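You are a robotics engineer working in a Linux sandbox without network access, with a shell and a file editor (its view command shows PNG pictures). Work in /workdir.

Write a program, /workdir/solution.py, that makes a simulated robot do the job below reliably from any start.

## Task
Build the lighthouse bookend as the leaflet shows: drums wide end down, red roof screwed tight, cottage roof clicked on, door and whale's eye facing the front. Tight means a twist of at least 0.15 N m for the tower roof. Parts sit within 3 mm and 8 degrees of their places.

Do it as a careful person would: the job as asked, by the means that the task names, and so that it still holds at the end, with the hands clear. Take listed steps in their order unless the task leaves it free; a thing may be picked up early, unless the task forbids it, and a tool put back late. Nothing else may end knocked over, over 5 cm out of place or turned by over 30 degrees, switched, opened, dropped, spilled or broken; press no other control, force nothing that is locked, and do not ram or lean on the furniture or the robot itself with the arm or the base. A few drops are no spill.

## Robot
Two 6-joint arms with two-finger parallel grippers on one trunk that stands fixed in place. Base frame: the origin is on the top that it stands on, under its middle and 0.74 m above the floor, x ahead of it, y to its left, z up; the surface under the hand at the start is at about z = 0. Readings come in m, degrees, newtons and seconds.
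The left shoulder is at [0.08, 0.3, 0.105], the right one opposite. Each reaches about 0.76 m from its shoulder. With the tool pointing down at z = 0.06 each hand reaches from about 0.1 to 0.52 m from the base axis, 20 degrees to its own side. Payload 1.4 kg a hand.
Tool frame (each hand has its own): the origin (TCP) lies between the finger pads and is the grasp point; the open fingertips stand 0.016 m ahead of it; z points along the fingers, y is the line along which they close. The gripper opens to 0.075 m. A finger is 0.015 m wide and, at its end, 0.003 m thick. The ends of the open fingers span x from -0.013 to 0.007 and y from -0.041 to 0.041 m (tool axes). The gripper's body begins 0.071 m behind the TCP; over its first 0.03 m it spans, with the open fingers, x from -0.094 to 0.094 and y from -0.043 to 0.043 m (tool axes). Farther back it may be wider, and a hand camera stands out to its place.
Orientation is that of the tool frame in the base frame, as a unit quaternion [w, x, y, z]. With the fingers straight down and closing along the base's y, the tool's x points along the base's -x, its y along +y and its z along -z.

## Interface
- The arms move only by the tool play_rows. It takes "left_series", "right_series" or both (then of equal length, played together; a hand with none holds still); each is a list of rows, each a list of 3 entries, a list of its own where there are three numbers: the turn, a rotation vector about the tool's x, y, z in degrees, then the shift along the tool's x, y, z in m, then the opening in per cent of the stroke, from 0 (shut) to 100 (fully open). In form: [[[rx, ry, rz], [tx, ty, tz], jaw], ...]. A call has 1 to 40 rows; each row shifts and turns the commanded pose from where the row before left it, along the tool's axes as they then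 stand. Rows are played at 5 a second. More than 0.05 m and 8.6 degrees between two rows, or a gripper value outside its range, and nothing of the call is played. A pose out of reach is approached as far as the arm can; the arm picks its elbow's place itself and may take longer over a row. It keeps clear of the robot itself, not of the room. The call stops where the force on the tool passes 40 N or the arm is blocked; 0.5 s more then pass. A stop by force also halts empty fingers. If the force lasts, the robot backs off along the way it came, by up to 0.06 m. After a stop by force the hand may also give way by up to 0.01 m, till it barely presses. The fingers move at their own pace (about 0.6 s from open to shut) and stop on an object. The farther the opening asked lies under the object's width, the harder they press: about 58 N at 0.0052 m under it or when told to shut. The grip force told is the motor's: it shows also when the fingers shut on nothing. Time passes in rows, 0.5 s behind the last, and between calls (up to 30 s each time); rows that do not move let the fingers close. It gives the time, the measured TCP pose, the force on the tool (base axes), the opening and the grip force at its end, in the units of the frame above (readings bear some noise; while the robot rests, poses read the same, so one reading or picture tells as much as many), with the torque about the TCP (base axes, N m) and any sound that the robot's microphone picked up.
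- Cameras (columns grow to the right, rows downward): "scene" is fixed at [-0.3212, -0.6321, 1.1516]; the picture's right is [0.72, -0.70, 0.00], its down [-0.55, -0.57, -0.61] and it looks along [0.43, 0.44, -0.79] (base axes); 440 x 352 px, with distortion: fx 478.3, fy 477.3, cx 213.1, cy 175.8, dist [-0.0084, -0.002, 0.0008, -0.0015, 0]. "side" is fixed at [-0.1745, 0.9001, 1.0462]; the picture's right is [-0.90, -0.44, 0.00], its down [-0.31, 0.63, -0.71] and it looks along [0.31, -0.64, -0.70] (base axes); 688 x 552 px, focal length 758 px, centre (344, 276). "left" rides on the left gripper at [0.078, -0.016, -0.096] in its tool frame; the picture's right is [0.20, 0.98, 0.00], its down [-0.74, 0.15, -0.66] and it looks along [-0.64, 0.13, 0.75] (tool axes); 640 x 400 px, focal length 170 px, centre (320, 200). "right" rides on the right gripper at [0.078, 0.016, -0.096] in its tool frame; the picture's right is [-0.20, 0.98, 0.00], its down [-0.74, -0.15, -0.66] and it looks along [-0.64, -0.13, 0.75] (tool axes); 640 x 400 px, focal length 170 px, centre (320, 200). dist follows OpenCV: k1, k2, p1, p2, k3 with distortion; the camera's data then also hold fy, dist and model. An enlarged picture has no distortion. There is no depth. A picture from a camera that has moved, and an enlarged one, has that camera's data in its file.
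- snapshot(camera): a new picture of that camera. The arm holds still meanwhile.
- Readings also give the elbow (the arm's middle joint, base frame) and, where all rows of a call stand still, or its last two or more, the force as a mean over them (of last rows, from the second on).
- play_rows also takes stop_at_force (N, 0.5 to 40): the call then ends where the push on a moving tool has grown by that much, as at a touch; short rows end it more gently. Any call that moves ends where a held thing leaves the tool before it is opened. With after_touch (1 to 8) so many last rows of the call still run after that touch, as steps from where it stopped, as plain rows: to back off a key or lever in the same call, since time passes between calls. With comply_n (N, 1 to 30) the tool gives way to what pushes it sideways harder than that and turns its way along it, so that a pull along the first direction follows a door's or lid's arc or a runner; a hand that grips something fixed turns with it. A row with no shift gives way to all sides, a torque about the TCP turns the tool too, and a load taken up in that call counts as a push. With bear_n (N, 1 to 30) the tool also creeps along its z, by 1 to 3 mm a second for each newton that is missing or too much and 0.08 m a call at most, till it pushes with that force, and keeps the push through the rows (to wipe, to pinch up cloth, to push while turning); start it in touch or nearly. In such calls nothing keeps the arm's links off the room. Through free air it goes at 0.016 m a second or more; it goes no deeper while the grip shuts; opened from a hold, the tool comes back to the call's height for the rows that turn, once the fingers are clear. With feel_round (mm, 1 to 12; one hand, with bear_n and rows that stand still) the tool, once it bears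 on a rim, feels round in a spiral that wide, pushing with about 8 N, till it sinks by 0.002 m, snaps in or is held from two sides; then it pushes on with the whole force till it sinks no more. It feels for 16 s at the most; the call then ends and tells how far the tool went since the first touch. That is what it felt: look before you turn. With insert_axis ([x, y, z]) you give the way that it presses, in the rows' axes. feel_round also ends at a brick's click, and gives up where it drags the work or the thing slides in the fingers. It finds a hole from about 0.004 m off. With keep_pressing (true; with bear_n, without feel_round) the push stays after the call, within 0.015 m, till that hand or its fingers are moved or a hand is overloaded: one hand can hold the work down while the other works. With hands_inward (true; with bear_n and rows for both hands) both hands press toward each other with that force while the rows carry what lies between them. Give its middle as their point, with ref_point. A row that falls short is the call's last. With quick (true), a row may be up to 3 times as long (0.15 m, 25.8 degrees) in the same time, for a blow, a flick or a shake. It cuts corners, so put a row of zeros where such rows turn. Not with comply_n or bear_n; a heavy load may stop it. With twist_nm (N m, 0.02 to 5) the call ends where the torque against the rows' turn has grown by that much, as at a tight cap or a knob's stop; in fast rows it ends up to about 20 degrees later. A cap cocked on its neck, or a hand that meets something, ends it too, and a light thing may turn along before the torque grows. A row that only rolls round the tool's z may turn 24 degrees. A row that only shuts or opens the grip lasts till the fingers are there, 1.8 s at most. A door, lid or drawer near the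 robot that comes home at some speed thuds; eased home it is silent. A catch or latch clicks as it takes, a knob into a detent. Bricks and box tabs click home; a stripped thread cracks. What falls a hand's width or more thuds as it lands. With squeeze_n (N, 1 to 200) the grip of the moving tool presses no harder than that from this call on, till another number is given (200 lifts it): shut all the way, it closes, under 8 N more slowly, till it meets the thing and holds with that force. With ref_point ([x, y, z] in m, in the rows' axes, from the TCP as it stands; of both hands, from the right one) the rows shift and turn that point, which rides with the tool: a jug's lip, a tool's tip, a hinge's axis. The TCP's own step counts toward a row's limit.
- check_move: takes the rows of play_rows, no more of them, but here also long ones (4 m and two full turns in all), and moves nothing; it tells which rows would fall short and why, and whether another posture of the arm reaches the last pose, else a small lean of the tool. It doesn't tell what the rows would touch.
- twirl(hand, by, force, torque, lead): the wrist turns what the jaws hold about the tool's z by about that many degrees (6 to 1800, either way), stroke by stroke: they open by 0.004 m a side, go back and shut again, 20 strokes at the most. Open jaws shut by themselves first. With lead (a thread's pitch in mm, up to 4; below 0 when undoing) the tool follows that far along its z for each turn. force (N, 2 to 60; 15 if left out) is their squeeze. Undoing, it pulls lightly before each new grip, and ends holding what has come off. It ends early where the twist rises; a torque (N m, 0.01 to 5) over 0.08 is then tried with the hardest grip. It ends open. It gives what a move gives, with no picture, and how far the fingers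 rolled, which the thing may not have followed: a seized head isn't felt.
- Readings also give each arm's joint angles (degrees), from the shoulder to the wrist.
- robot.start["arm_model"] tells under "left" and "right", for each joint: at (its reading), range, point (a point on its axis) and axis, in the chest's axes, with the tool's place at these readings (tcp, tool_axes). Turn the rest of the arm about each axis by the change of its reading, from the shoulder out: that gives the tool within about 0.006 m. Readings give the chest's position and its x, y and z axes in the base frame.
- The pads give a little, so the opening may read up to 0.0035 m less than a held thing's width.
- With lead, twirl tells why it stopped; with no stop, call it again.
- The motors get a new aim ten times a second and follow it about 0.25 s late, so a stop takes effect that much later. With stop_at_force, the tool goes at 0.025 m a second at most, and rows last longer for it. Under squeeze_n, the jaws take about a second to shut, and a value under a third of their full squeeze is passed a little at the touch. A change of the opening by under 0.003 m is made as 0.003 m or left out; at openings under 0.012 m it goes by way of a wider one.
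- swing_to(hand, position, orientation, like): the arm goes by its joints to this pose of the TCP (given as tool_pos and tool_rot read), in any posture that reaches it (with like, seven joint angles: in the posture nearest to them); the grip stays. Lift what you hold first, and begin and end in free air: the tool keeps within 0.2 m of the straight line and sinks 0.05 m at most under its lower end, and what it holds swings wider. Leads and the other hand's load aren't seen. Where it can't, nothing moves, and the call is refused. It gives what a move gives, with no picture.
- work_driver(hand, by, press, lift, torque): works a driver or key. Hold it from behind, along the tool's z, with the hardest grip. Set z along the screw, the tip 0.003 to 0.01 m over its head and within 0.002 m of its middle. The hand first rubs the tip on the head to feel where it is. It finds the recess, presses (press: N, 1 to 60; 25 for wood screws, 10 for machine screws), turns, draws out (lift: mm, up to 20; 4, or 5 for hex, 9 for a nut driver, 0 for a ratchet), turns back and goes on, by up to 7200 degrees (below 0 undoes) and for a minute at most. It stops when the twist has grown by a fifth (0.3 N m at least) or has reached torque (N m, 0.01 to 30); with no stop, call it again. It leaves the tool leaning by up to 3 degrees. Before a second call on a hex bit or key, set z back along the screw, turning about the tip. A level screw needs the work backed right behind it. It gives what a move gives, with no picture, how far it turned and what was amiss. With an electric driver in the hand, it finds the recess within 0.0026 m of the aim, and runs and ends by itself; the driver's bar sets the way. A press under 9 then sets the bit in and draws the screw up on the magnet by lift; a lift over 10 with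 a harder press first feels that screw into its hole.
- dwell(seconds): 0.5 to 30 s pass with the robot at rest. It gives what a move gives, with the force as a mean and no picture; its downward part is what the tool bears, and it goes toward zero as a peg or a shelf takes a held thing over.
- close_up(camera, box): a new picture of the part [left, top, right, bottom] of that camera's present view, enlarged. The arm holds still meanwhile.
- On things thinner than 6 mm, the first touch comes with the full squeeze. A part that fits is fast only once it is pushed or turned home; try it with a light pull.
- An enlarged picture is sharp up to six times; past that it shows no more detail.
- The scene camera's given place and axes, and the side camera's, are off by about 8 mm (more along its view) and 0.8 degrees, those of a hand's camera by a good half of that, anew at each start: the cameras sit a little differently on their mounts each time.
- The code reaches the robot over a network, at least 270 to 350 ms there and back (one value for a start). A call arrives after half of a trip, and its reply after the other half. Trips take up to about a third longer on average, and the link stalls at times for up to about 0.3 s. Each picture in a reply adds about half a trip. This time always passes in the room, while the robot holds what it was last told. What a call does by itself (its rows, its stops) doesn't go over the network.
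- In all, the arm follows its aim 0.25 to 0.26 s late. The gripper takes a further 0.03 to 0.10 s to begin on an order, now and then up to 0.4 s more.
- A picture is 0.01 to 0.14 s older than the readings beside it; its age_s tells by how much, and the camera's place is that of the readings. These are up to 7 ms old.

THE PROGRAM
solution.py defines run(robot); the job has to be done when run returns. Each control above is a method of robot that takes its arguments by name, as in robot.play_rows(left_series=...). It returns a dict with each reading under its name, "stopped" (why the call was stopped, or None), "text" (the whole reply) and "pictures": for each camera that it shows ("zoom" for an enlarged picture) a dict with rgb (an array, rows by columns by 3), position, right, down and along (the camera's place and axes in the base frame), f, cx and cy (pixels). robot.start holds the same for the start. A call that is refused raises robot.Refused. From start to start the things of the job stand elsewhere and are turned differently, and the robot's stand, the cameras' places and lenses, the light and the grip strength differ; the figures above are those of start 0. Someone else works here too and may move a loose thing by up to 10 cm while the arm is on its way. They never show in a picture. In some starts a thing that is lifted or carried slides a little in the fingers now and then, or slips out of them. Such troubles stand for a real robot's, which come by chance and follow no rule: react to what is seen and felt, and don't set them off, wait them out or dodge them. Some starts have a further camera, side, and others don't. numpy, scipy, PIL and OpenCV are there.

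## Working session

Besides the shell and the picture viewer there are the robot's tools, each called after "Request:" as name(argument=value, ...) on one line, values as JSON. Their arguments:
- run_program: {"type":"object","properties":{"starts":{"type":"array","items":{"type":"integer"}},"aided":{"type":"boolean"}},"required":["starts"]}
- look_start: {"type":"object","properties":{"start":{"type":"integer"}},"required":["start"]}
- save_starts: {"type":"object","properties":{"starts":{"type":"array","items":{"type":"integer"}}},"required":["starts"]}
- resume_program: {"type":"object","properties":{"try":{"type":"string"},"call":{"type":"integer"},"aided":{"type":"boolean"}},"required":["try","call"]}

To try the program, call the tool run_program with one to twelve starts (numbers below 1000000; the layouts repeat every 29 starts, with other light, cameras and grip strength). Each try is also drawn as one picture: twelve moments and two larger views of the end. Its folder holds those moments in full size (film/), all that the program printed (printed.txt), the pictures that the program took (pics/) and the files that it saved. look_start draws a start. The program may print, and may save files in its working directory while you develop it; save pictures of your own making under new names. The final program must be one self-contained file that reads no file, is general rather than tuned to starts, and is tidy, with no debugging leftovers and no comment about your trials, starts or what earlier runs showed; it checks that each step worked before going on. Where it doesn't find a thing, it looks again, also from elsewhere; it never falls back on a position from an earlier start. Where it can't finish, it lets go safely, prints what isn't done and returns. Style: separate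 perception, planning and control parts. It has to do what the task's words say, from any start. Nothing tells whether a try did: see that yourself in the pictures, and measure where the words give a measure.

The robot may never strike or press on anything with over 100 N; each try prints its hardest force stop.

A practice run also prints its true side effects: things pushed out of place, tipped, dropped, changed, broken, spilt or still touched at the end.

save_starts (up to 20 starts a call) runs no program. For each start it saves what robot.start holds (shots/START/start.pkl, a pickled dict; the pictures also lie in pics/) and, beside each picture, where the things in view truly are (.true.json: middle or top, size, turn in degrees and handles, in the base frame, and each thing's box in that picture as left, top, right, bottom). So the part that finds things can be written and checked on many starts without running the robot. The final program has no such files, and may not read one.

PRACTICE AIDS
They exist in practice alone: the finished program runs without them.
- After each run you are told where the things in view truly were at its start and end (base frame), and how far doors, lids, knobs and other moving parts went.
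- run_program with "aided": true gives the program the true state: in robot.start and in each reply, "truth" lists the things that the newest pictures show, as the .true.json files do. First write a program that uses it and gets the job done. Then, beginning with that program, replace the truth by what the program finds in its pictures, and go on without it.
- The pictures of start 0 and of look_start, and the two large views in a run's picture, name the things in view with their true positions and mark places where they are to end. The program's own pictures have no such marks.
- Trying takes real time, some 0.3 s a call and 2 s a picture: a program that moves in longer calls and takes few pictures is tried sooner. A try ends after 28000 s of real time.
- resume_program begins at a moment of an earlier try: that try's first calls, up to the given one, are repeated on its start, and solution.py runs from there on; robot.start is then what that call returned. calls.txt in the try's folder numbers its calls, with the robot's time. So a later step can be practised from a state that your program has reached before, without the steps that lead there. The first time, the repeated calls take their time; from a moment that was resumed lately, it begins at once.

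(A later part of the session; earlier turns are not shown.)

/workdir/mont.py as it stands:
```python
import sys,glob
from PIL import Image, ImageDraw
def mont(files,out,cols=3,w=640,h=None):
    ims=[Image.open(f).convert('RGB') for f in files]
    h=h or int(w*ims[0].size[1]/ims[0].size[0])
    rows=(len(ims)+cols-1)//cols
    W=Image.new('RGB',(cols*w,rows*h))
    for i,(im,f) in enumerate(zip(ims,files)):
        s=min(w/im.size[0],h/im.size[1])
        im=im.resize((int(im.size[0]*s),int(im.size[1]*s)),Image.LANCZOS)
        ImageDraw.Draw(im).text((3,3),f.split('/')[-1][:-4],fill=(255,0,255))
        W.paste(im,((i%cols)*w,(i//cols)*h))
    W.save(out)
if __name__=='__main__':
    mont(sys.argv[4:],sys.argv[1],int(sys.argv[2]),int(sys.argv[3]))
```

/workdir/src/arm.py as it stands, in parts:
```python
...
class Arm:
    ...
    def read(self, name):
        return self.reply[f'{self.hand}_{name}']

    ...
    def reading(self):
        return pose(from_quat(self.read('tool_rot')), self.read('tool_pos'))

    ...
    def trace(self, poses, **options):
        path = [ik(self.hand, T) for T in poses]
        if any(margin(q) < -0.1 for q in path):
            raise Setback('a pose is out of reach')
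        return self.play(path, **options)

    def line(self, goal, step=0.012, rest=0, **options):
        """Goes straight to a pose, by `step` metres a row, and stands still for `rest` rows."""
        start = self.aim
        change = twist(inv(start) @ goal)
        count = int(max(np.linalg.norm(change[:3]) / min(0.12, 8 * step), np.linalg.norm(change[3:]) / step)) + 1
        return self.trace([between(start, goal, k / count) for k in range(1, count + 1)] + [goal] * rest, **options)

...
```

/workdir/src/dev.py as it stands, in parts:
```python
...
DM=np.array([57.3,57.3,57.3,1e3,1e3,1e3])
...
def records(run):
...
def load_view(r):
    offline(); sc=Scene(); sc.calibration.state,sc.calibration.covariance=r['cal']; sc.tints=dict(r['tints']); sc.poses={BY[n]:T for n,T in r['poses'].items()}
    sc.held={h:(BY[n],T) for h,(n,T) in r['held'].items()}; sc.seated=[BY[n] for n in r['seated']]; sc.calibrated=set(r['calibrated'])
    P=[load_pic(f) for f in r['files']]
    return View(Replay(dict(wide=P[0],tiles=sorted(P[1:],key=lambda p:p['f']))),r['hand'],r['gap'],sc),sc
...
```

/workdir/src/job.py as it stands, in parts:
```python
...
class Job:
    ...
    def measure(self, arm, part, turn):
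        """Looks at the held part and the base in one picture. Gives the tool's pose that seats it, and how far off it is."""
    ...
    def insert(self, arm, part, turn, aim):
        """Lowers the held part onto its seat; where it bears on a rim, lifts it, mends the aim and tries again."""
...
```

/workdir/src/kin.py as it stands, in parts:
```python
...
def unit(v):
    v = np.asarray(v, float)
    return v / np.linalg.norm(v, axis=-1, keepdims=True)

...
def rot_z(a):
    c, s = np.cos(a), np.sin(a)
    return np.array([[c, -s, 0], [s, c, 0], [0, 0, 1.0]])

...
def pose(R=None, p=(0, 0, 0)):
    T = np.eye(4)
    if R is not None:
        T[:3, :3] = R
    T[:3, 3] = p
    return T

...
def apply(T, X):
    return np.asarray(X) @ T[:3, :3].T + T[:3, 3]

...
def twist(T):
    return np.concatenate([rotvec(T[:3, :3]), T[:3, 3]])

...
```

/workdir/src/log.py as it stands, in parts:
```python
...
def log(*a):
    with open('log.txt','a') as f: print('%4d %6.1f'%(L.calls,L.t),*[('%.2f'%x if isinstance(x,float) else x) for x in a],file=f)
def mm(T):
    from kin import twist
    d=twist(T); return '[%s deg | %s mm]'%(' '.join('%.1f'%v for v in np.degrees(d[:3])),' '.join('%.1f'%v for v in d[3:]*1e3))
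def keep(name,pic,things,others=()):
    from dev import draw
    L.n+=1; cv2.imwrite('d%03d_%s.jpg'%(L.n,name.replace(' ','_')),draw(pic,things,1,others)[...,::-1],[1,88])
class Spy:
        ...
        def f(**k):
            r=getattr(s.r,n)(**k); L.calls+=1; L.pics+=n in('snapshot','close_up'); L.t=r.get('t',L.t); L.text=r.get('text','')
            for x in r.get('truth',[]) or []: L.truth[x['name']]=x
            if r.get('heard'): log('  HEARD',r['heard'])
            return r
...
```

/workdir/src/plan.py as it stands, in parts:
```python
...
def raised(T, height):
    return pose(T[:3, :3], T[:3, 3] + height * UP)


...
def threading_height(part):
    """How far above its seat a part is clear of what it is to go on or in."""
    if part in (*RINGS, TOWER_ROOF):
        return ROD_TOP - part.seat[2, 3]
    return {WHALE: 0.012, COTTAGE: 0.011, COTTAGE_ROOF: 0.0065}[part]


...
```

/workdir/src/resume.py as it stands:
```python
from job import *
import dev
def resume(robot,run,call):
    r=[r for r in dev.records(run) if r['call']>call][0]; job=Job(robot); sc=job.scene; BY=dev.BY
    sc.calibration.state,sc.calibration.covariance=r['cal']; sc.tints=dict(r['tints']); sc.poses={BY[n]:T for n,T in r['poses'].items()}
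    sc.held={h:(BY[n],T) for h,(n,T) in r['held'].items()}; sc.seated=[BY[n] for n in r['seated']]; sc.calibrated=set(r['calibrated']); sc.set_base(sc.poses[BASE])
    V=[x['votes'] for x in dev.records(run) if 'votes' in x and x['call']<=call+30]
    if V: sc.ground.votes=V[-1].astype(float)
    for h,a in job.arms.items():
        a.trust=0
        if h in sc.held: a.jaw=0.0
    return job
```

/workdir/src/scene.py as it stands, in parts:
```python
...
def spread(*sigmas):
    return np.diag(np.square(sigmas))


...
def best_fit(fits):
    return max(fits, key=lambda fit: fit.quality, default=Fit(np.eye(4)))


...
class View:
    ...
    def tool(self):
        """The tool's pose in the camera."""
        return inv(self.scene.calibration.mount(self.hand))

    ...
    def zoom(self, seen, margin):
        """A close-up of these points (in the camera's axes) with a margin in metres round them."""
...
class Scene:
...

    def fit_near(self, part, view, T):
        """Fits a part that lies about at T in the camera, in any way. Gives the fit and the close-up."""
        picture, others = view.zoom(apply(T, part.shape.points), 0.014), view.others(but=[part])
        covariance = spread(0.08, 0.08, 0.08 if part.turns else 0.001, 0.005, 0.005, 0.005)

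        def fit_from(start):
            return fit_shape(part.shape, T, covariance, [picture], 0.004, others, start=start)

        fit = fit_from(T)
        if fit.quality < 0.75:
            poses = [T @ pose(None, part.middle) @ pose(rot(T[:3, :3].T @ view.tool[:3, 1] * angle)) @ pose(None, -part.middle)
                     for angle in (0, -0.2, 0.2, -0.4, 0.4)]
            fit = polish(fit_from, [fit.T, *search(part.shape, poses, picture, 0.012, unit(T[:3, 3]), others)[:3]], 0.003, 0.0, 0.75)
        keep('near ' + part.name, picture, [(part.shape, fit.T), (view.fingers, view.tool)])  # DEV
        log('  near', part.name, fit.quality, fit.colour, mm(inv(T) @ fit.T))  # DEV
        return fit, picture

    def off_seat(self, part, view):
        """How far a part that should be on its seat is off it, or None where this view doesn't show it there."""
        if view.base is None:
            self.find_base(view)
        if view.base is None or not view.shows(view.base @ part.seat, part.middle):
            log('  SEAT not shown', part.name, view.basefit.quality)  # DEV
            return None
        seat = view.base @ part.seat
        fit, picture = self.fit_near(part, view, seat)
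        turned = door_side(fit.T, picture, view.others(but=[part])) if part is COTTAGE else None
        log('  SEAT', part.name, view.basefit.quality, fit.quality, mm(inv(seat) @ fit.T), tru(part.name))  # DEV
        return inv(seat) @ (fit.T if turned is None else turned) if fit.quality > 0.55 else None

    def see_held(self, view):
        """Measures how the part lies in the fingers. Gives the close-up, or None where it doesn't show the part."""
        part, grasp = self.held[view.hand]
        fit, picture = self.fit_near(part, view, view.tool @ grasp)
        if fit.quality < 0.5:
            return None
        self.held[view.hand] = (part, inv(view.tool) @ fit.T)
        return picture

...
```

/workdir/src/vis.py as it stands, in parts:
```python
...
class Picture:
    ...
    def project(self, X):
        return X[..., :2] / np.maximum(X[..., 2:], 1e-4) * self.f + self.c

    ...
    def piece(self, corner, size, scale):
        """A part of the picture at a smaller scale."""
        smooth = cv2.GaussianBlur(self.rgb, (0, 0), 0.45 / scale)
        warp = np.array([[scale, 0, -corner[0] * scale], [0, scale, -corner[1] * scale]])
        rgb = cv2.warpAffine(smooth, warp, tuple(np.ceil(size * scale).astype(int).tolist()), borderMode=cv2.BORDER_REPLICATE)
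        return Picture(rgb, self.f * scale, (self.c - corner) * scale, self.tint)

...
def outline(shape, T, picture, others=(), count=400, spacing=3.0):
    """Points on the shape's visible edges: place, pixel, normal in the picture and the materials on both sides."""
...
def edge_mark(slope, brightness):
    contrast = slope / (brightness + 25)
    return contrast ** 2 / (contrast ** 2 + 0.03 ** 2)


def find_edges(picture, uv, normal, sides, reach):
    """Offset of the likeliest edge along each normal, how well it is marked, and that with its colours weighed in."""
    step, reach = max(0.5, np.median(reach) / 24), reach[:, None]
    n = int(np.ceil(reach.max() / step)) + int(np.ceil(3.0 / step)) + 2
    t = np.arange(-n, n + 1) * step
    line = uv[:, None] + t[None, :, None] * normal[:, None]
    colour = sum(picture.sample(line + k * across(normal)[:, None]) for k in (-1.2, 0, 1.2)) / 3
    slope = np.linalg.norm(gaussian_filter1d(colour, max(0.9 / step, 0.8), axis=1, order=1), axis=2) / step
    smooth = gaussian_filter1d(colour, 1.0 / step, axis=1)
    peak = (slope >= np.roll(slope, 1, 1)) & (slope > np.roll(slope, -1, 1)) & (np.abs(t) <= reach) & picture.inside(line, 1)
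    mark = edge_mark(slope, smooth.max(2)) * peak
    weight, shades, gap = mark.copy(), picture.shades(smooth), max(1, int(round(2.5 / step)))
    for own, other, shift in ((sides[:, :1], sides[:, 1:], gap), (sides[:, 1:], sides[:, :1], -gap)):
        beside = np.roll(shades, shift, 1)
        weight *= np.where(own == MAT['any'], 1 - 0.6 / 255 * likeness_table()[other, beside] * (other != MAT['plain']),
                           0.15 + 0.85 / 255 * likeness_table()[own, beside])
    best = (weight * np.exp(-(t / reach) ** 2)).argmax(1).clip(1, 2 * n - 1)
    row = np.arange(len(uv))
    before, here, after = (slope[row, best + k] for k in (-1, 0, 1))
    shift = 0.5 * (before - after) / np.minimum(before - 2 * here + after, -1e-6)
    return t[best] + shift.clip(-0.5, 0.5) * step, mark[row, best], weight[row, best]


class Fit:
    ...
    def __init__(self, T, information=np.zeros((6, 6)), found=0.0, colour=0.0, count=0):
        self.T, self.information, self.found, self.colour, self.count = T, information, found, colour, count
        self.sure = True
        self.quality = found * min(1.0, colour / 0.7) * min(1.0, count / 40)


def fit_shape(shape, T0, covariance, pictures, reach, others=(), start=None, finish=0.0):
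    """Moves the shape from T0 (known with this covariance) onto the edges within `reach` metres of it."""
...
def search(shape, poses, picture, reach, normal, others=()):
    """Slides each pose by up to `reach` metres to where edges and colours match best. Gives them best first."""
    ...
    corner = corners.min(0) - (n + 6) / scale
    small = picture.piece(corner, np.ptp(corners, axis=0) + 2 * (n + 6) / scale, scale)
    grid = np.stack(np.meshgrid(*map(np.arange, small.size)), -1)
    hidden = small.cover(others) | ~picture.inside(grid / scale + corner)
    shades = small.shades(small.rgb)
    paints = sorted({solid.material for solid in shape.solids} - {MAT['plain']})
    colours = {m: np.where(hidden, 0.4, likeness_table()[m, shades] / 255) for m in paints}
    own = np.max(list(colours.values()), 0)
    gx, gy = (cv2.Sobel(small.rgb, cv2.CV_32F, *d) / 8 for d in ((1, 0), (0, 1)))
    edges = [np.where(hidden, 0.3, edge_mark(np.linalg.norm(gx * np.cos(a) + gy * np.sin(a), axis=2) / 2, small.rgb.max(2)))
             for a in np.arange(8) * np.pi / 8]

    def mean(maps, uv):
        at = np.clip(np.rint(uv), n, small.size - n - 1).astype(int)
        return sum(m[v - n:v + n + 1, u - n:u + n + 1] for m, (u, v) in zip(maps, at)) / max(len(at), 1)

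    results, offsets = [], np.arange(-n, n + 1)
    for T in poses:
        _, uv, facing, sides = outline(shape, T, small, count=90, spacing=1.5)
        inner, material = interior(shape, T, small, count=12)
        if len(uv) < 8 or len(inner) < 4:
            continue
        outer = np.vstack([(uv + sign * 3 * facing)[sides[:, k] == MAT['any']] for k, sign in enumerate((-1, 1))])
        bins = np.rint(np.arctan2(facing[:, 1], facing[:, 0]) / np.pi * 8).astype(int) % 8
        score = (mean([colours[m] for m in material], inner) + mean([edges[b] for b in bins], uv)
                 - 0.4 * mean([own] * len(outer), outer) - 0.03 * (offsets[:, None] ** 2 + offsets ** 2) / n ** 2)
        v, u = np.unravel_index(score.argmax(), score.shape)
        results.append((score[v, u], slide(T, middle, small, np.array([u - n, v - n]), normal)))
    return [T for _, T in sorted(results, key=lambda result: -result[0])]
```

View /tmp/m.png

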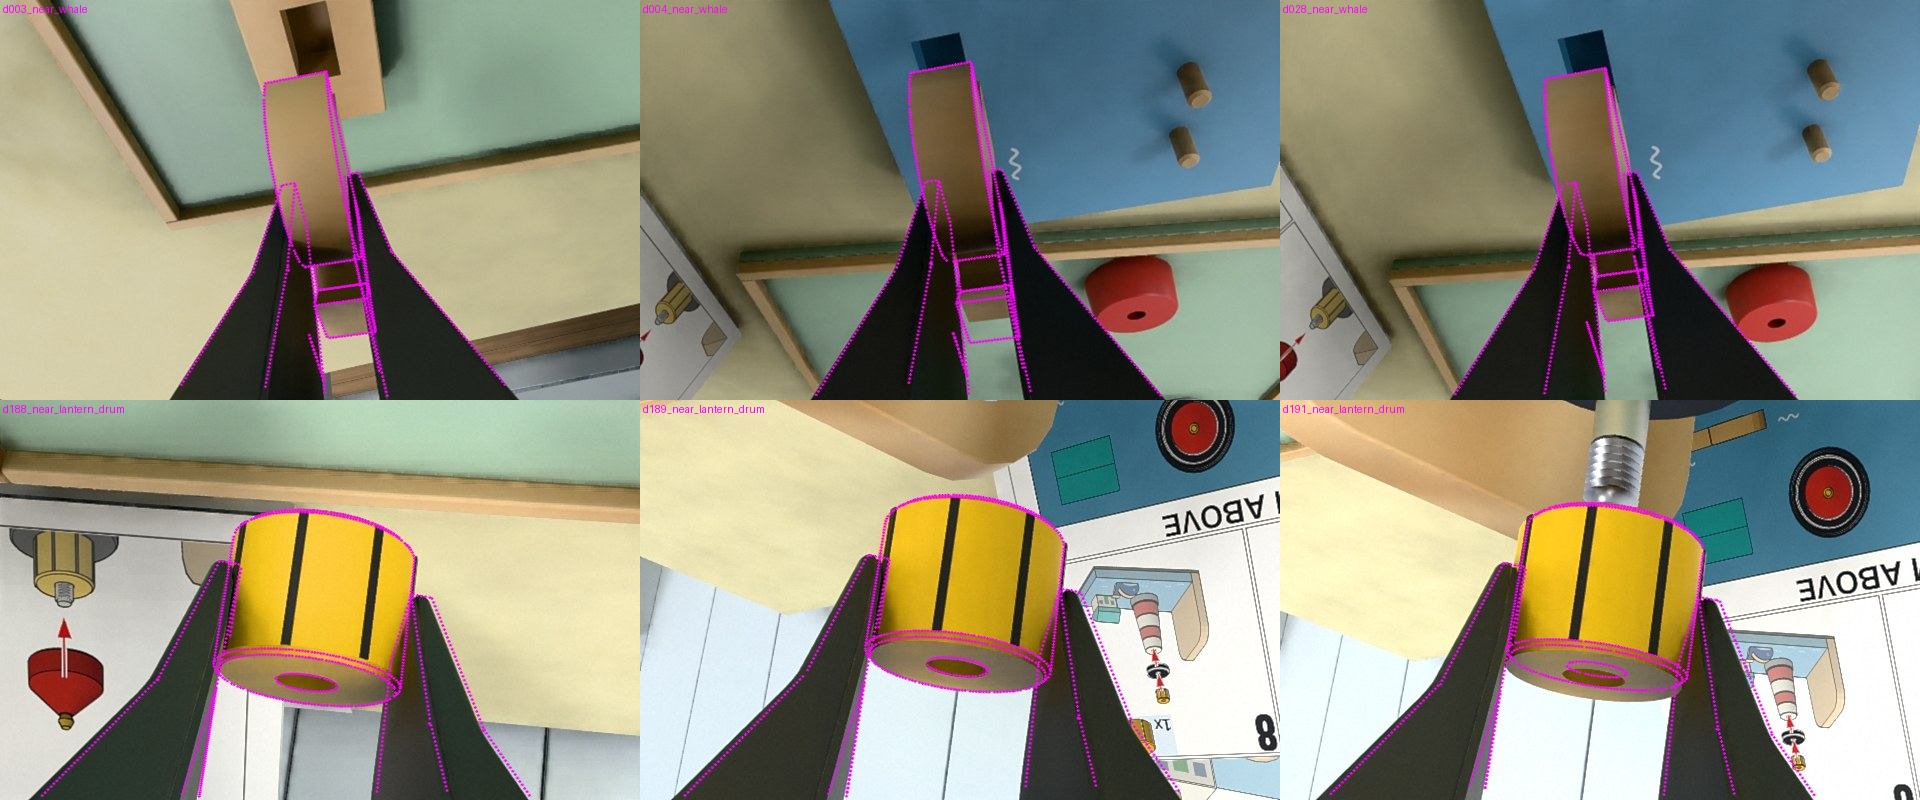

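```bash
cd /workdir
cat > t_held.py <<'E'
import sys; sys.path.insert(0,'src')
from dev import *
import scene as S
def new(sc,part,view,T):
    picture, others = view.zoom(apply(T, part.shape.points), 0.014), view.others(but=[part])
    covariance = spread(0.08, 0.08, 0.08 if part.turns else 0.001, 0.005, 0.005, 0.005)
    def fit_from(start, reach):
        return fit_shape(part.shape, T, covariance, [picture], reach, others, start=start)
    fits=[fit_from(T,0.0008),fit_from(T,0.004)]
    axis=T[:3, :3].T @ view.tool[:3, 1]
    for drop in (0,-0.003):
        poses = [T @ pose(None, part.middle+drop*UP) @ pose(rot(axis * angle)) @ pose(None, -part.middle) for angle in (0,-.1,.1, -0.2, 0.2, -0.4, 0.4)]
        fits+=[fit_from(s,0.0015) for s in search(part.shape, poses, picture, 0.012, unit(T[:3, 3]), others)[:3]]
    fits+=[fit_from(T@pose(None,d*UP),0.0012) for d in (-0.002,-0.004,0.002)]
    return fits
for run in sys.argv[1:]:
  R=records(run); prev=None
  for r in R:
    if r['hand'] not in r['held']: continue
    view,sc=load_view(r); part,grasp=sc.held[r['hand']]; T=view.tool@grasp
    t=time.time(); old,_=sc.fit_near(part,view,T); t1=time.time()-t; fits=new(sc,part,view,T); t2=time.time()-t-t1; b=best_fit(fits)
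    d=twist(inv(old.T)@b.T)*DM
    if np.abs(d[:3]).max()>1.2 or np.abs(d[3:]).max()>.7 or b.quality<0.72:
        print(run,r['call'],part.name,'old %.2f'%old.quality,np.array([f.quality for f in fits]),d.round(1),'%.2f %.2f'%(t1,t2))
E
python t_held.py 024_start0 024_start27 2>&1 | cut -c1-200 | tail -50
```

```text
024_start0 100 whale old 0.76 [0.75 0.76 0.13 0.25 0.87 0.3  0.21 0.75 0.62 0.57 0.53] [ 0.3  8.  -0.5 -3.  -0.1 -2.1] 0.05 0.44
024_start0 105 whale old 0.75 [0.76 0.74 0.21 0.69 0.44 0.38 0.54 0.52 0.66 0.65 0.5 ] [-0.2 -2.3  0.1  0.8 -0.   0.6] 0.61 0.44
024_start0 147 whale old 0.77 [0.77 0.77 0.15 0.22 0.1  0.48 0.15 0.22 0.69 0.57 0.57] [-0.  -2.   0.2  0.6  0.1  0.7] 0.05 0.45
024_start0 222 cottage old 0.76 [0.85 0.76 0.46 0.29 0.84 0.3  0.54 0.85 0.81 0.35 0.38] [ 0.   1.4 -0.  -0.8 -0.   0.7] 0.06 0.42
024_start0 232 cottage old 0.65 [0.65 0.65 0.65 0.39 0.39 0.25 0.39 0.65 0.27 0.28 0.65] [ 0.3  1.3  0.2 -0.6  0.2  0.5] 0.75 0.45
024_start0 237 cottage old 0.61 [0.61 0.61 0.15 0.34 0.3  0.24 0.45 0.24 0.3  0.22 0.39] [-0.  0. -0. -0. -0.  0.] 0.72 0.44
024_start0 241 cottage old 0.58 [0.56 0.53 0.32 0.34 0.19 0.3  0.2  0.08 0.27 0.27 0.45] [-0.  -1.   0.   0.1 -0.  -0.1] 0.73 0.44
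024_start0 281 cottage roof old 0.77 [0.95 0.77 0.32 0.32 0.3  0.35 0.95 0.31 0.5  0.1  0.47] [-0.   0.2 -0.3  0.6  1.7  1.3] 0.06 0.46
024_start0 702 lantern drum old 0.79 [0.34 0.79 0.79 0.82 0.57 0.79 0.57 0.57 0.79 0.35 0.26] [ 0.2  1.5  0.  -1.4  0.1  0.5] 0.06 0.49
024_start0 712 lantern drum old 0.62 [0.59 0.57 0.83 0.47 0.77 0.46 0.2  0.61 0.26 0.26 0.39] [-0.7 -2.6 -0.  -5.2  0.7  2.7] 0.69 0.48
024_start27 107 whale old 0.71 [0.71 0.71 0.61 0.47 0.71 0.71 0.44 0.52 0.45 0.35 0.36] [-0.  0.  0. -0. -0.  0.] 0.65 0.40
024_start27 143 whale old 0.84 [0.86 0.84 0.87 0.87 0.84 0.84 0.84 0.84 0.87 0.87 0.87] [-2.2 -0.2 -0.1  0.1 -1.4  0.1] 0.05 0.39
024_start27 160 whale old 0.82 [0.82 0.82 0.1  0.05 0.83 0.86 0.82 0.76 0.83 0.83 0.83] [ 1.4  0.   0.1 -0.   0.8  0. ] 0.05 0.41
024_start27 187 cottage old 0.59 [0.57 0.59 0.51 0.57 0.53 0.6  0.57 0.54 0.58 0.57 0.6 ] [ 0.  0.  0. -0.  0. -0.] 0.53 0.35
```

```bash
cd /workdir && W=150 ./lg 024_start0 200 246; ls runs/024_start0 | grep near_cottage.jpg | tr '\n' ' '; cd runs/024_start0; python ../../mont.py /tmp/m.png 3 640 $(ls | grep near_cottage.jpg | sed -n '1p;3p;6p;7p;8p') $(ls ../024_start27/*near_cottage.jpg | sed -n 2p)
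```

```text
 200 234.0 look cottage 0.94 False [-0.6 -1.3 -0.1 deg | 0.4 -0.1 -0.1 mm] true [0.258, -0.284, 0.023] -101.0
 203 239.2 at part 1.07 [0.1 0.1 0.2 deg | 0.3 -0.0 -1.0 mm] [-0.4 -0.4 0.9]
 204 241.0 gripped 31.70 25.90 [0.1 -0.1 0.1 deg | -0.2 0.4 0.2 mm]
 207 243.2 near cottage 0.93 0.84 [-0.6 -0.2 -0.3 deg | -0.7 -0.0 0.5 mm]
 207 243.2 PUT 1.25
 215 255.9 near cottage 0.88 0.71 [0.1 0.2 0.3 deg | -0.2 0.2 0.2 mm]
 215 255.9 aim 0.93 [-0.6 0.5 0.1 deg | -1.1 1.9 36.5 mm] entry 11 T [0.345, 0.001, 0.077] 99.0
 218 258.6 near cottage 0.91 0.72 [0.1 -0.1 0.1 deg | -0.1 0.1 0.3 mm]
 218 258.6 aim 0.92 [-0.6 0.0 0.2 deg | 1.3 -0.5 21.4 mm] entry 11 T [0.347, 0.004, 0.062] 99.0
 223 263.8 near cottage 0.80 0.73 [0.0 -1.1 -0.1 deg | 0.9 -0.0 -0.8 mm]
 223 263.8 aim 0.92 [-0.1 -1.1 0.1 deg | -0.6 1.7 11.4 mm] entry 11 T [0.345, 0.001, 0.053] 99.0
 228 269.4 near cottage 0.79 0.66 [0.0 -0.1 0.1 deg | -0.1 0.0 0.2 mm]
 228 269.4 aim 0.93 [0.2 -0.4 -0.2 deg | -1.1 0.1 11.4 mm] entry 11 T [0.347, 0.001, 0.053] 99.0
 233 275.1 near cottage 0.86 0.66 [-0.4 -0.0 -0.3 deg | -0.1 -0.3 0.1 mm]
 233 275.1 aim 0.92 [-0.7 -0.6 -0.5 deg | 0.1 0.2 7.3 mm] entry 11 T [0.346, 0.002, 0.048] 99.0
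 235 279.7 pressed 8 [3.2 3.9 7.6]
 238 280.8 near cottage 0.83 0.61 [0.4 0.0 0.3 deg | -0.1 0.2 0.2 mm]
 238 280.8 aim 0.92 [-0.2 -0.4 -0.2 deg | -0.0 0.4 1.5 mm] entry 11 T [0.346, 0.002, 0.042] 99.0
 239 284.5 pressed 16 [ 2.9 4.3 12.3]
 242 285.6 near cottage 0.57 0.49 [0.4 1.1 0.1 deg | -0.7 0.2 0.5 mm]
 242 285.6 aim 0.92 [-0.4 0.2 -0.1 deg | -0.6 0.4 0.2 mm] entry 11 T [0.346, 0.002, 0.041] 99.0
 246 290.3 near cottage 0.80 0.86 [-0.0 0.2 0.1 deg | -0.3 0.3 0.1 mm]
 246 290.3 SEAT cottage 0.88 0.80 [-0.0 0.2 0.1 deg | -0.3 0.3 0.1 mm] true [0.346, 0.002, 0.041] 99.0
 246 290.3 PICK cottage roof right 10 18 1.39
d044_near_cottage.jpg d045_near_cottage.jpg d047_near_cottage.jpg d049_near_cottage.jpg d051_near_cottage.jpg d053_near_cottage.jpg d055_near_cottage.jpg d057_near_cottage.jpg d059_near_cottage.jpg 
```

View /tmp/m.png

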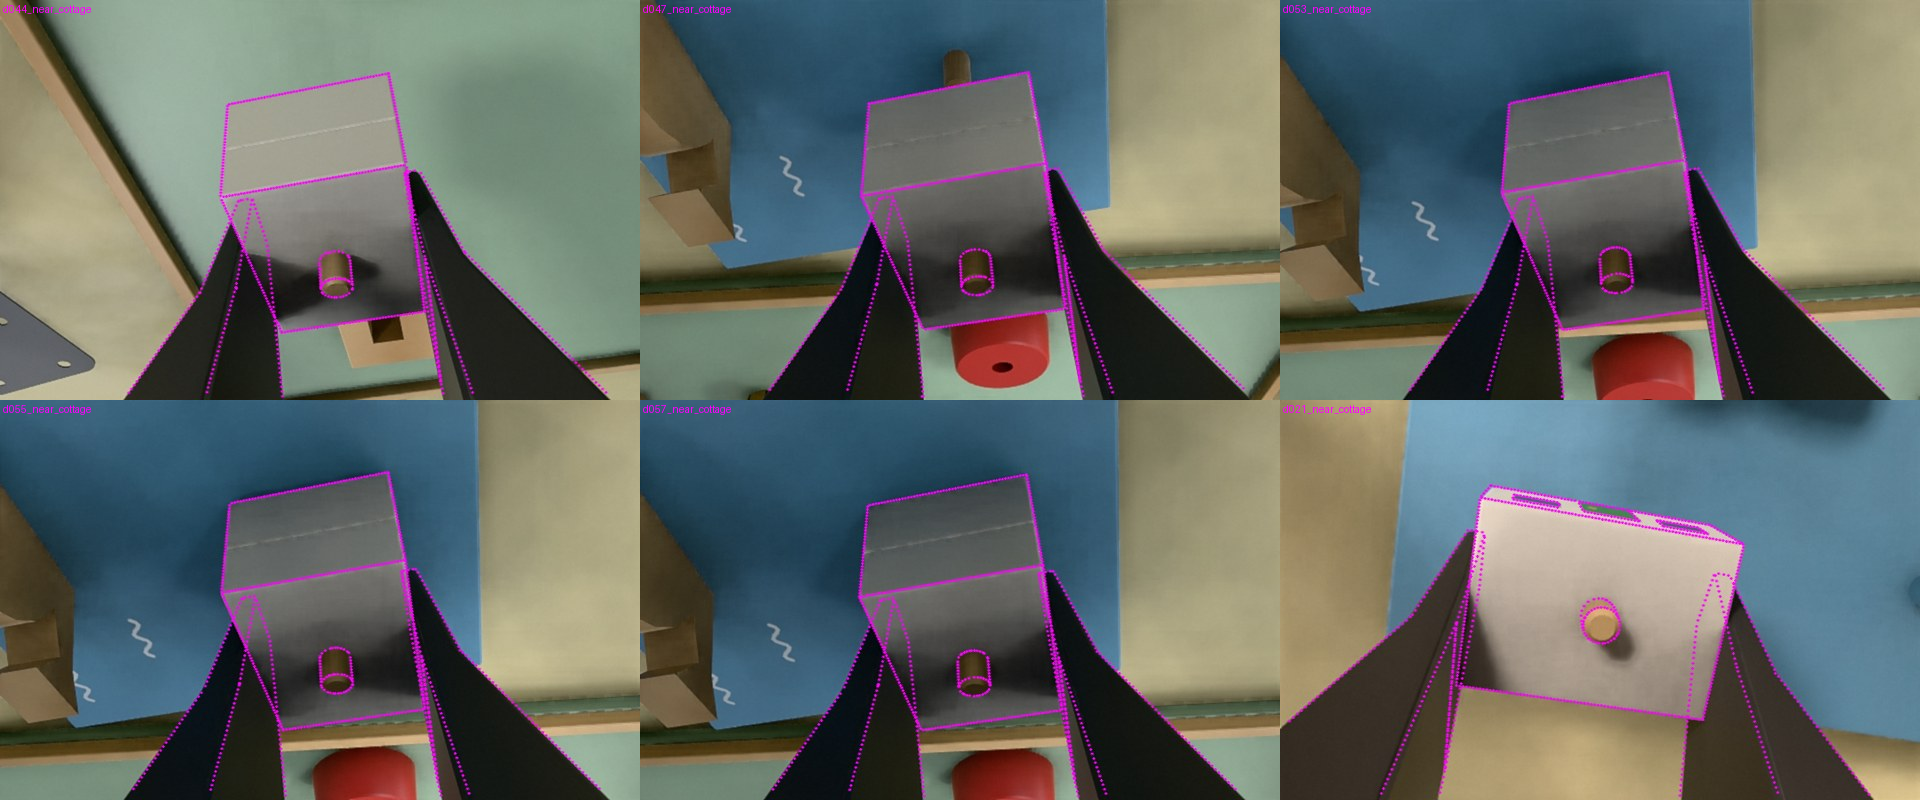

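```bash
cd /workdir && python - <<'E'
import re
s=open('src/vis.py').read()
s=s.replace('''        self.quality = found * min(1.0, colour / 0.7) * min(1.0, count / 40)
''','''        self.quality = found * min(1.0, colour / 0.7) * min(1.0, count / 40)
        self.match = found * min(1.0, colour / 0.35) * min(1.0, count / 40)
''')
s=s.replace('''    gx, gy = (cv2.Sobel(small.rgb, cv2.CV_32F, *d) / 8 for d in ((1, 0), (0, 1)))
    edges = [np.where(hidden, 0.3, edge_mark(np.linalg.norm(gx * np.cos(a) + gy * np.sin(a), axis=2) / 2, small.rgb.max(2)))
             for a in np.arange(8) * np.pi / 8]
''','''    edges = np.where(hidden, 0.3, edge_maps(small))
''')
s=s.replace('''        bins = np.rint(np.arctan2(facing[:, 1], facing[:, 0]) / np.pi * 8).astype(int) % 8
        score = (mean([colours[m] for m in material], inner) + mean([edges[b] for b in bins], uv)
''','''        score = (mean([colours[m] for m in material], inner) + mean([edges[b] for b in bearing(facing)], uv)
''')
s=s.replace('''def find_edges(''','''def edge_maps(picture):
    """How well an edge is marked at each pixel, for eight bearings of its normal."""
    gx, gy = (cv2.Sobel(picture.rgb, cv2.CV_32F, *d) / 16 for d in ((1, 0), (0, 1)))
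    return np.array([edge_mark(np.linalg.norm(gx * np.cos(a) + gy * np.sin(a), axis=2), picture.rgb.max(2))
                     for a in np.arange(8) * np.pi / 8])


def bearing(normal):
    return np.rint(np.arctan2(normal[:, 1], normal[:, 0]) / np.pi * 8).astype(int) % 8


def find_edges(''')
s+='''

def comb(shape, poses, shifts, picture, others=()):
    """Shifts each pose by that one of `shifts` (in the camera) which puts most of its outline on edges. Best first."""
    small = picture.piece(np.zeros(2), picture.size, 0.6)
    edges, results = edge_maps(small), []
    for T in poses:
        X, _, facing, _ = outline(shape, T, small, others, count=160, spacing=1.5)
        if len(X) > 8:
            at = np.clip(np.rint(small.project(apply(T, X) + shifts[:, None])), 0, small.size - 1).astype(int)
            score = edges[bearing(facing), at[..., 1], at[..., 0]].mean(1)
            results.append((score.max(), pose(None, shifts[score.argmax()]) @ T))
    return [T for _, T in sorted(results, key=lambda result: -result[0])]
'''
open('src/vis.py','w').write(s)
E
cat > t_held.py <<'E'
import sys; sys.path.insert(0,'src')
from dev import *
import scene as S
def new(sc,part,view,T):
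    picture, others = view.zoom(apply(T, part.shape.points), 0.014), view.others(but=[part])
    covariance = spread(0.08, 0.08, 0.08 if part.turns else 0.001, 0.005, 0.005, 0.005)
    def fit_from(start, reach):
        return fit_shape(part.shape, T, covariance, [picture], reach, others, start=start)
    fits=[fit_from(T,0.0008),fit_from(T,0.004)]
    axis=T[:3, :3].T @ view.tool[:3, 1]
    g=np.arange(-.009,.0091,.00075); shifts=np.array([(x,0,z) for x in g for z in g])@view.tool[:3,:3].T
    poses = [T @ pose(None, part.middle) @ pose(rot(axis * angle)) @ pose(None, -part.middle) for angle in np.arange(-.32,.33,.04)]
    fits+=[fit_from(s,0.001) for s in comb(part.shape, poses, shifts, picture, others)[:5]]
    return fits
for run in sys.argv[1:]:
  R=records(run); prev=None
  for r in R:
    if r['hand'] not in r['held']: continue
    view,sc=load_view(r); part,grasp=sc.held[r['hand']]; T=view.tool@grasp
    t=time.time(); old,_=sc.fit_near(part,view,T); t1=time.time()-t; fits=new(sc,part,view,T); t2=time.time()-t-t1; b=max(fits,key=lambda f:f.match)
    d=twist(inv(old.T)@b.T)*DM
    if np.abs(d[:3]).max()>1.2 or np.abs(d[3:]).max()>.7 or b.match<0.72:
        print(run,r['call'],part.name,'old %.2f'%old.match,np.array([f.match for f in fits]),d.round(1),'%.2f %.2f'%(t1,t2))
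E
python t_held.py 024_start0 024_start27 024_start11 2>&1 | cut -c1-200 | tail -50
```

```text
024_start0 100 whale old 0.76 [0.75 0.76 0.86 0.87 0.76 0.75 0.77] [ 0.3  8.  -0.5 -3.  -0.1 -2.1] 0.06 0.41
024_start0 105 whale old 0.75 [0.76 0.74 0.88 0.7  0.76 0.75 0.69] [ 0.2  5.6 -0.4 -2.1 -0.1 -1.6] 0.72 0.41
024_start0 110 whale old 0.79 [0.76 0.79 0.85 0.85 0.76 0.76 0.77] [ 0.4  7.9 -0.6 -2.8 -0.1 -2.2] 0.06 0.43
024_start0 112 whale old 0.76 [0.76 0.72 0.85 0.86 0.76 0.85 0.76] [ 0.3  7.8 -0.6 -2.8 -0.2 -2.2] 0.12 0.40
024_start0 117 whale old 0.76 [0.77 0.76 0.79 0.84 0.77 0.76 0.78] [ 0.3  8.  -0.5 -3.  -0.1 -2.1] 0.06 0.43
024_start0 122 whale old 0.78 [0.78 0.78 0.87 0.82 0.78 0.78 0.78] [ 0.3  7.9 -0.5 -2.9 -0.1 -2.1] 0.06 0.41
024_start0 127 whale old 0.79 [0.79 0.79 0.88 0.79 0.6  0.79 0.78] [ 0.5  8.1 -0.3 -3.1  0.1 -2. ] 0.05 0.38
024_start0 132 whale old 0.78 [0.78 0.78 0.83 0.76 0.65 0.76 0.77] [ 0.4  5.4 -0.1 -2.1  0.2 -1.4] 0.05 0.41
024_start0 137 whale old 0.77 [0.77 0.72 0.83 0.72 0.75 0.6  0.73] [ 0.5  8.1 -0.3 -3.1  0.1 -2. ] 0.33 0.39
024_start0 142 whale old 0.77 [0.66 0.77 0.86 0.86 0.7  0.69 0.76] [ 0.3  7.8 -0.6 -2.8 -0.1 -2.2] 0.05 0.42
024_start0 147 whale old 0.77 [0.77 0.77 0.86 0.74 0.77 0.86 0.67] [ 0.3  5.9 -0.3 -2.1  0.  -1.6] 0.05 0.38
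024_start0 222 cottage old 0.79 [0.89 0.79 0.89 0.78 0.89 0.81 0.53] [ 0.   1.4 -0.  -0.8 -0.   0.7] 0.07 0.46
024_start0 281 cottage roof old 0.77 [0.95 0.77 0.95 0.78 0.98 0.61 0.98] [ 2.8  0.4 -0.5  0.5  1.8  0.6] 0.08 0.53
024_start0 286 cottage roof old 0.89 [0.77 0.89 0.77 1.   0.62 0.61 0.57] [ 2.6 -1.1  1.7  0.5  0.8 -0.2] 0.07 0.50
024_start0 702 lantern drum old 0.79 [0.34 0.79 0.79 0.82 0.79 0.82 0.58] [ 0.2  1.5  0.  -1.4  0.1  0.5] 0.05 0.38
024_start0 712 lantern drum old 0.62 [0.59 0.57 0.77 0.77 0.66 0.58 0.59] [-0.9 -4.2 -0.  -3.8  0.6  2.3] 0.83 0.41
024_start27 107 whale old 0.71 [0.71 0.71 0.71 0.57 0.42 0.52 0.55] [-0.  0.  0. -0. -0.  0.] 0.67 0.39
024_start27 143 whale old 0.84 [0.86 0.84 0.87 0.87 0.87 0.88 0.87] [-2.2 -0.2 -0.1  0.1 -1.4  0.1] 0.05 0.33
024_start27 187 cottage old 0.59 [0.57 0.59 0.52 0.51 0.51 0.52 0.53] [ 0.   0.3  0.1 -0.1 -0.   0. ] 0.62 0.33
024_start11 191 cottage old 0.80 [0.82 0.8  0.8  0.8  0.81 0.55 0.82] [ 1.6  0.3  0.2 -0.1  0.3 -0. ] 0.06 0.40
024_start11 195 cottage old 0.76 [0.76 0.76 0.76 0.82 0.81 0.76 0.48] [ 1.6  0.6  0.3 -0.3  0.5 -0.3] 0.05 0.32
024_start11 199 cottage old 0.79 [0.53 0.79 0.79 0.92 0.79 0.92 0.74] [ 1.5  0.3  0.1 -0.1  0.3 -0.1] 0.06 0.40
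024_start11 202 cottage old 0.85 [0.81 0.85 0.81 0.95 0.81 0.96 0.73] [ 1.7  0.3  0.3 -0.2  0.7 -0.3] 0.05 0.37
024_start11 207 cottage old 0.85 [0.85 0.85 0.85 0.95 0.85 0.95 0.6 ] [ 1.6  0.1  0.  -0.   0.5 -0.2] 0.05 0.40
```

```bash
cd /workdir && python - <<'E'
s=open('src/scene.py').read()
a=s.index("    def fit_near(self"); b=s.index("    def off_seat(")
s=s[:a]+'''    def fit_near(self, part, view, T):
        """Fits a part that lies about at T in the camera, or has slid from there. Gives the fit and the close-up."""
        picture, others = view.zoom(apply(T, part.shape.points), 0.014), view.others(but=[part])
        covariance = spread(0.08, 0.08, 0.08 if part.turns else 0.001, 0.005, 0.005, 0.005)
        fits = [fit_shape(part.shape, T, covariance, [picture], reach, others) for reach in (0.001, 0.004)]
        for wide in (1, 2):
            if max(fit.match for fit in fits) < (0.92 if wide == 1 else 0.55):
                steps, pinch = wide * np.arange(-12, 13), T[:3, :3].T @ view.tool[:3, 1]
                shifts = np.array([(x, 0, z) for x in steps for z in steps]) * 0.00075 @ view.tool[:3, :3].T
                poses = [T @ pose(None, part.middle) @ pose(rot(0.04 * step * pinch)) @ pose(None, -part.middle) for step in steps[5:-5]]
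                fits += [fit_shape(part.shape, start, covariance, [picture], 0.001 * wide, others)
                         for start in comb(part.shape, poses, shifts, picture, others)[:4]]
        fit = max(fits, key=lambda fit: fit.match)
        keep('near ' + part.name, picture, [(part.shape, fit.T), (view.fingers, view.tool)])  # DEV
        log('  near', part.name, fit.match, fit.colour, mm(inv(T) @ fit.T))  # DEV
        return fit, picture

'''+s[b:]
s=s.replace("        if fit.quality < 0.5:\n            return None\n        self.held","        if fit.match < 0.5:\n            return None\n        self.held")
open('src/scene.py','w').write(s)
E
cp solution.py /tmp/solution_stub.py
cat > solution.py <<'E'
import sys; sys.path.insert(0,'/workdir/src')
from resume import *
def run(robot):
    robot=Spy(robot); job=resume(robot,'024_start0',448); arm=job.arms['left']; part=RINGS[2]
    def show(tag):
        aim,miss=job.measure(arm,part,0.0); log(tag,'F',np.array(arm.read('ft_force')),'cmd-read',(arm.command-arm.reading)[:3,3]*1e3); return aim,miss
    arm.command=pose(arm.reading[:3,:3],arm.reading[:3,3]-[0,0,.0045])
    aim,miss=show('start'); entry=threading_height(part)
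    here=arm.aim
    for k in range(4):
        for r in (0.002,0.0035):
            c=arm.aim
            pts=[pose(None,r*rot_z(a)[:,0])@c for a in np.radians([0,180,60,240,120,300]) for _ in range(2)]+[c,c]
            arm.trace(pts); aim,miss=show('wiggle %.1f'%(r*1e3))
            if miss[2,3]<entry-0.004: break
        arm.line(raised(arm.aim,0.018),0.004,rest=1)
        off=0.0008*rot_z(2.0*k)[:,0]*(k+1)/2
        arm.line(pose(None,off)@raised(here,0.012),0.004,rest=1)
        arm.line(pose(None,off)@here,0.003,rest=1); show('down')
E
```

```text
(no output)
```

Request:
resume_program(try="024_start0", call=448, aided=true)

```text
start 0: the program ran to its end; ended at 593 s after 43 calls; force stops 0; side effects: bookend drum2 is still touched; picture: runs/025_start0/film.png
truly, at the start (base frame, m): bookend base middle [0.381, -0.058, 0.083], turned 99.0 degrees; rock disc middle [0.166, 0.26, 0.007], turned 73.0 degrees; large red drum middle [0.355, 0.315, 0.018], turned -90.0 degrees; large white drum middle [0.355, 0.23, 0.018], turned -90.0 degrees; small red drum middle [0.336, 0.129, 0.016], turned 65.0 degrees; small white drum middle [0.265, 0.315, 0.016], turned -90.0 degrees; gallery disc middle [0.371, 0.453, 0.006], turned 93.0 degrees; lantern drum middle [0.445, 0.187, 0.016], turned -90.0 degrees; toy cottage middle [0.258, -0.284, 0.023], turned -101.0 degrees; toy whale middle [0.234, -0.399, 0.027], turned -101.0 degrees; tower roof middle [0.445, 0.273, 0.022], turned -90.0 degrees; cottage roof middle [0.365, -0.306, 0.017], turned -101.0 degrees; tower tray middle [0.355, 0.23, 0.006], turned -90.0 degrees; island tray middle [0.324, -0.359, 0.01], turned -101.0 degrees; lighthouse bookend leaflet middle [0.625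, -0.048, 0.133], turned -91.0 degrees
truly, at the end (base frame, m): bookend base middle [0.382, -0.059, 0.083], turned 99.0 degrees; rock disc middle [0.368, -0.083, 0.031], turned -134.0 degrees; large red drum middle [0.368, -0.083, 0.05], turned -141.0 degrees; large white drum middle [0.369, -0.085, 0.177], turned -87.0 degrees; small red drum middle [0.336, 0.129, 0.016], turned 65.0 degrees; small white drum middle [0.265, 0.315, 0.016], turned -90.0 degrees; gallery disc middle [0.371, 0.453, 0.006], turned 93.0 degrees; lantern drum middle [0.445, 0.187, 0.016], turned -90.0 degrees; toy cottage middle [0.346, 0.002, 0.041], turned 99.0 degrees; toy whale middle [0.413, -0.011, 0.031], turned 99.0 degrees; tower roof middle [0.445, 0.273, 0.022], turned -90.0 degrees; cottage roof middle [0.346, 0.002, 0.061], turned -81.0 degrees; lighthouse bookend leaflet middle [0.625, -0.048, 0.133], turned -91.0 degrees; island tray middle [0.324, -0.359, 0.01], turned -101.0 degrees; tower tray middle [0.355, 0.23, 0.006], turned -90.0 degrees
```

```bash
cd /workdir && W=170 ./lg 025 | grep -v near
```

```text
 3 0.0 aim 0.85 [-0.1 0.0 -0.0 deg | -0.3 0.2 102.5 mm] entry 104 T [0.368, -0.084, 0.176] -87.0
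 3 0.0 start F [ 1.1 -0.8 2.2] cmd-read [ 0. 0. -4.5]
 7 545.7 aim 0.84 [-0.1 -0.2 0.0 deg | -0.3 0.1 98.8 mm] entry 104 T [0.368, -0.084, 0.172] -87.0
 7 545.7 wiggle 2.0 F [0.1 0.2 0. ] cmd-read [ 0.3 0.1 -0.8]
 13 553.0 aim 0.86 [-0.3 0.2 -0.0 deg | -1.0 -0.3 103.3 mm] entry 104 T [0.369, -0.085, 0.177] -87.0
 13 553.0 down F [ 1.1 -0.8 1.6] cmd-read [-0.06 0.78 -5.06]
 17 558.5 aim 0.86 [-0.1 -0.4 0.0 deg | -0.1 0.2 97.6 mm] entry 104 T [0.368, -0.084, 0.171] -87.0
 17 558.5 wiggle 2.0 F [ 2.2 -1.8 0.7] cmd-read [ 0.44 -0.32 0.24]
 23 565.8 aim 0.87 [0.1 -0.6 -0.0 deg | 0.7 0.6 95.0 mm] entry 104 T [0.368, -0.083, 0.169] -87.0
 23 565.8 down F [ 4.4 -5.7 3.7] cmd-read [-0.01 -0.07 2.37]
 27 571.2 aim 0.86 [-0.1 -0.2 0.0 deg | -0.0 0.0 97.5 mm] entry 104 T [0.368, -0.084, 0.171] -87.0
 27 571.2 wiggle 2.0 F [0.2 0.3 0.7] cmd-read [-0.71 0.23 0.27]
 33 578.6 aim 0.86 [-0.2 -0.0 0.0 deg | -0.4 -0.2 102.7 mm] entry 104 T [0.369, -0.084, 0.176] -87.0
 33 578.6 down F [-0.8 2. 0.5] cmd-read [-0.66 -0.34 -4.25]
 37 584.0 aim 0.85 [0.1 -0.9 -0.0 deg | 0.1 0.3 96.0 mm] entry 104 T [0.368, -0.084, 0.169] -87.0
 37 584.0 wiggle 2.0 F [ 1.2 -1.3 1.2] cmd-read [ 0.04 -0.24 1.75]
 43 591.3 aim 0.84 [-0.2 -0.1 0.0 deg | -1.1 -0.3 103.4 mm] entry 104 T [0.369, -0.085, 0.177] -87.0
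 43 591.3 down F [ 0.8 -1. 3.4] cmd-read [ 0.28 -0.26 -5.09]
```

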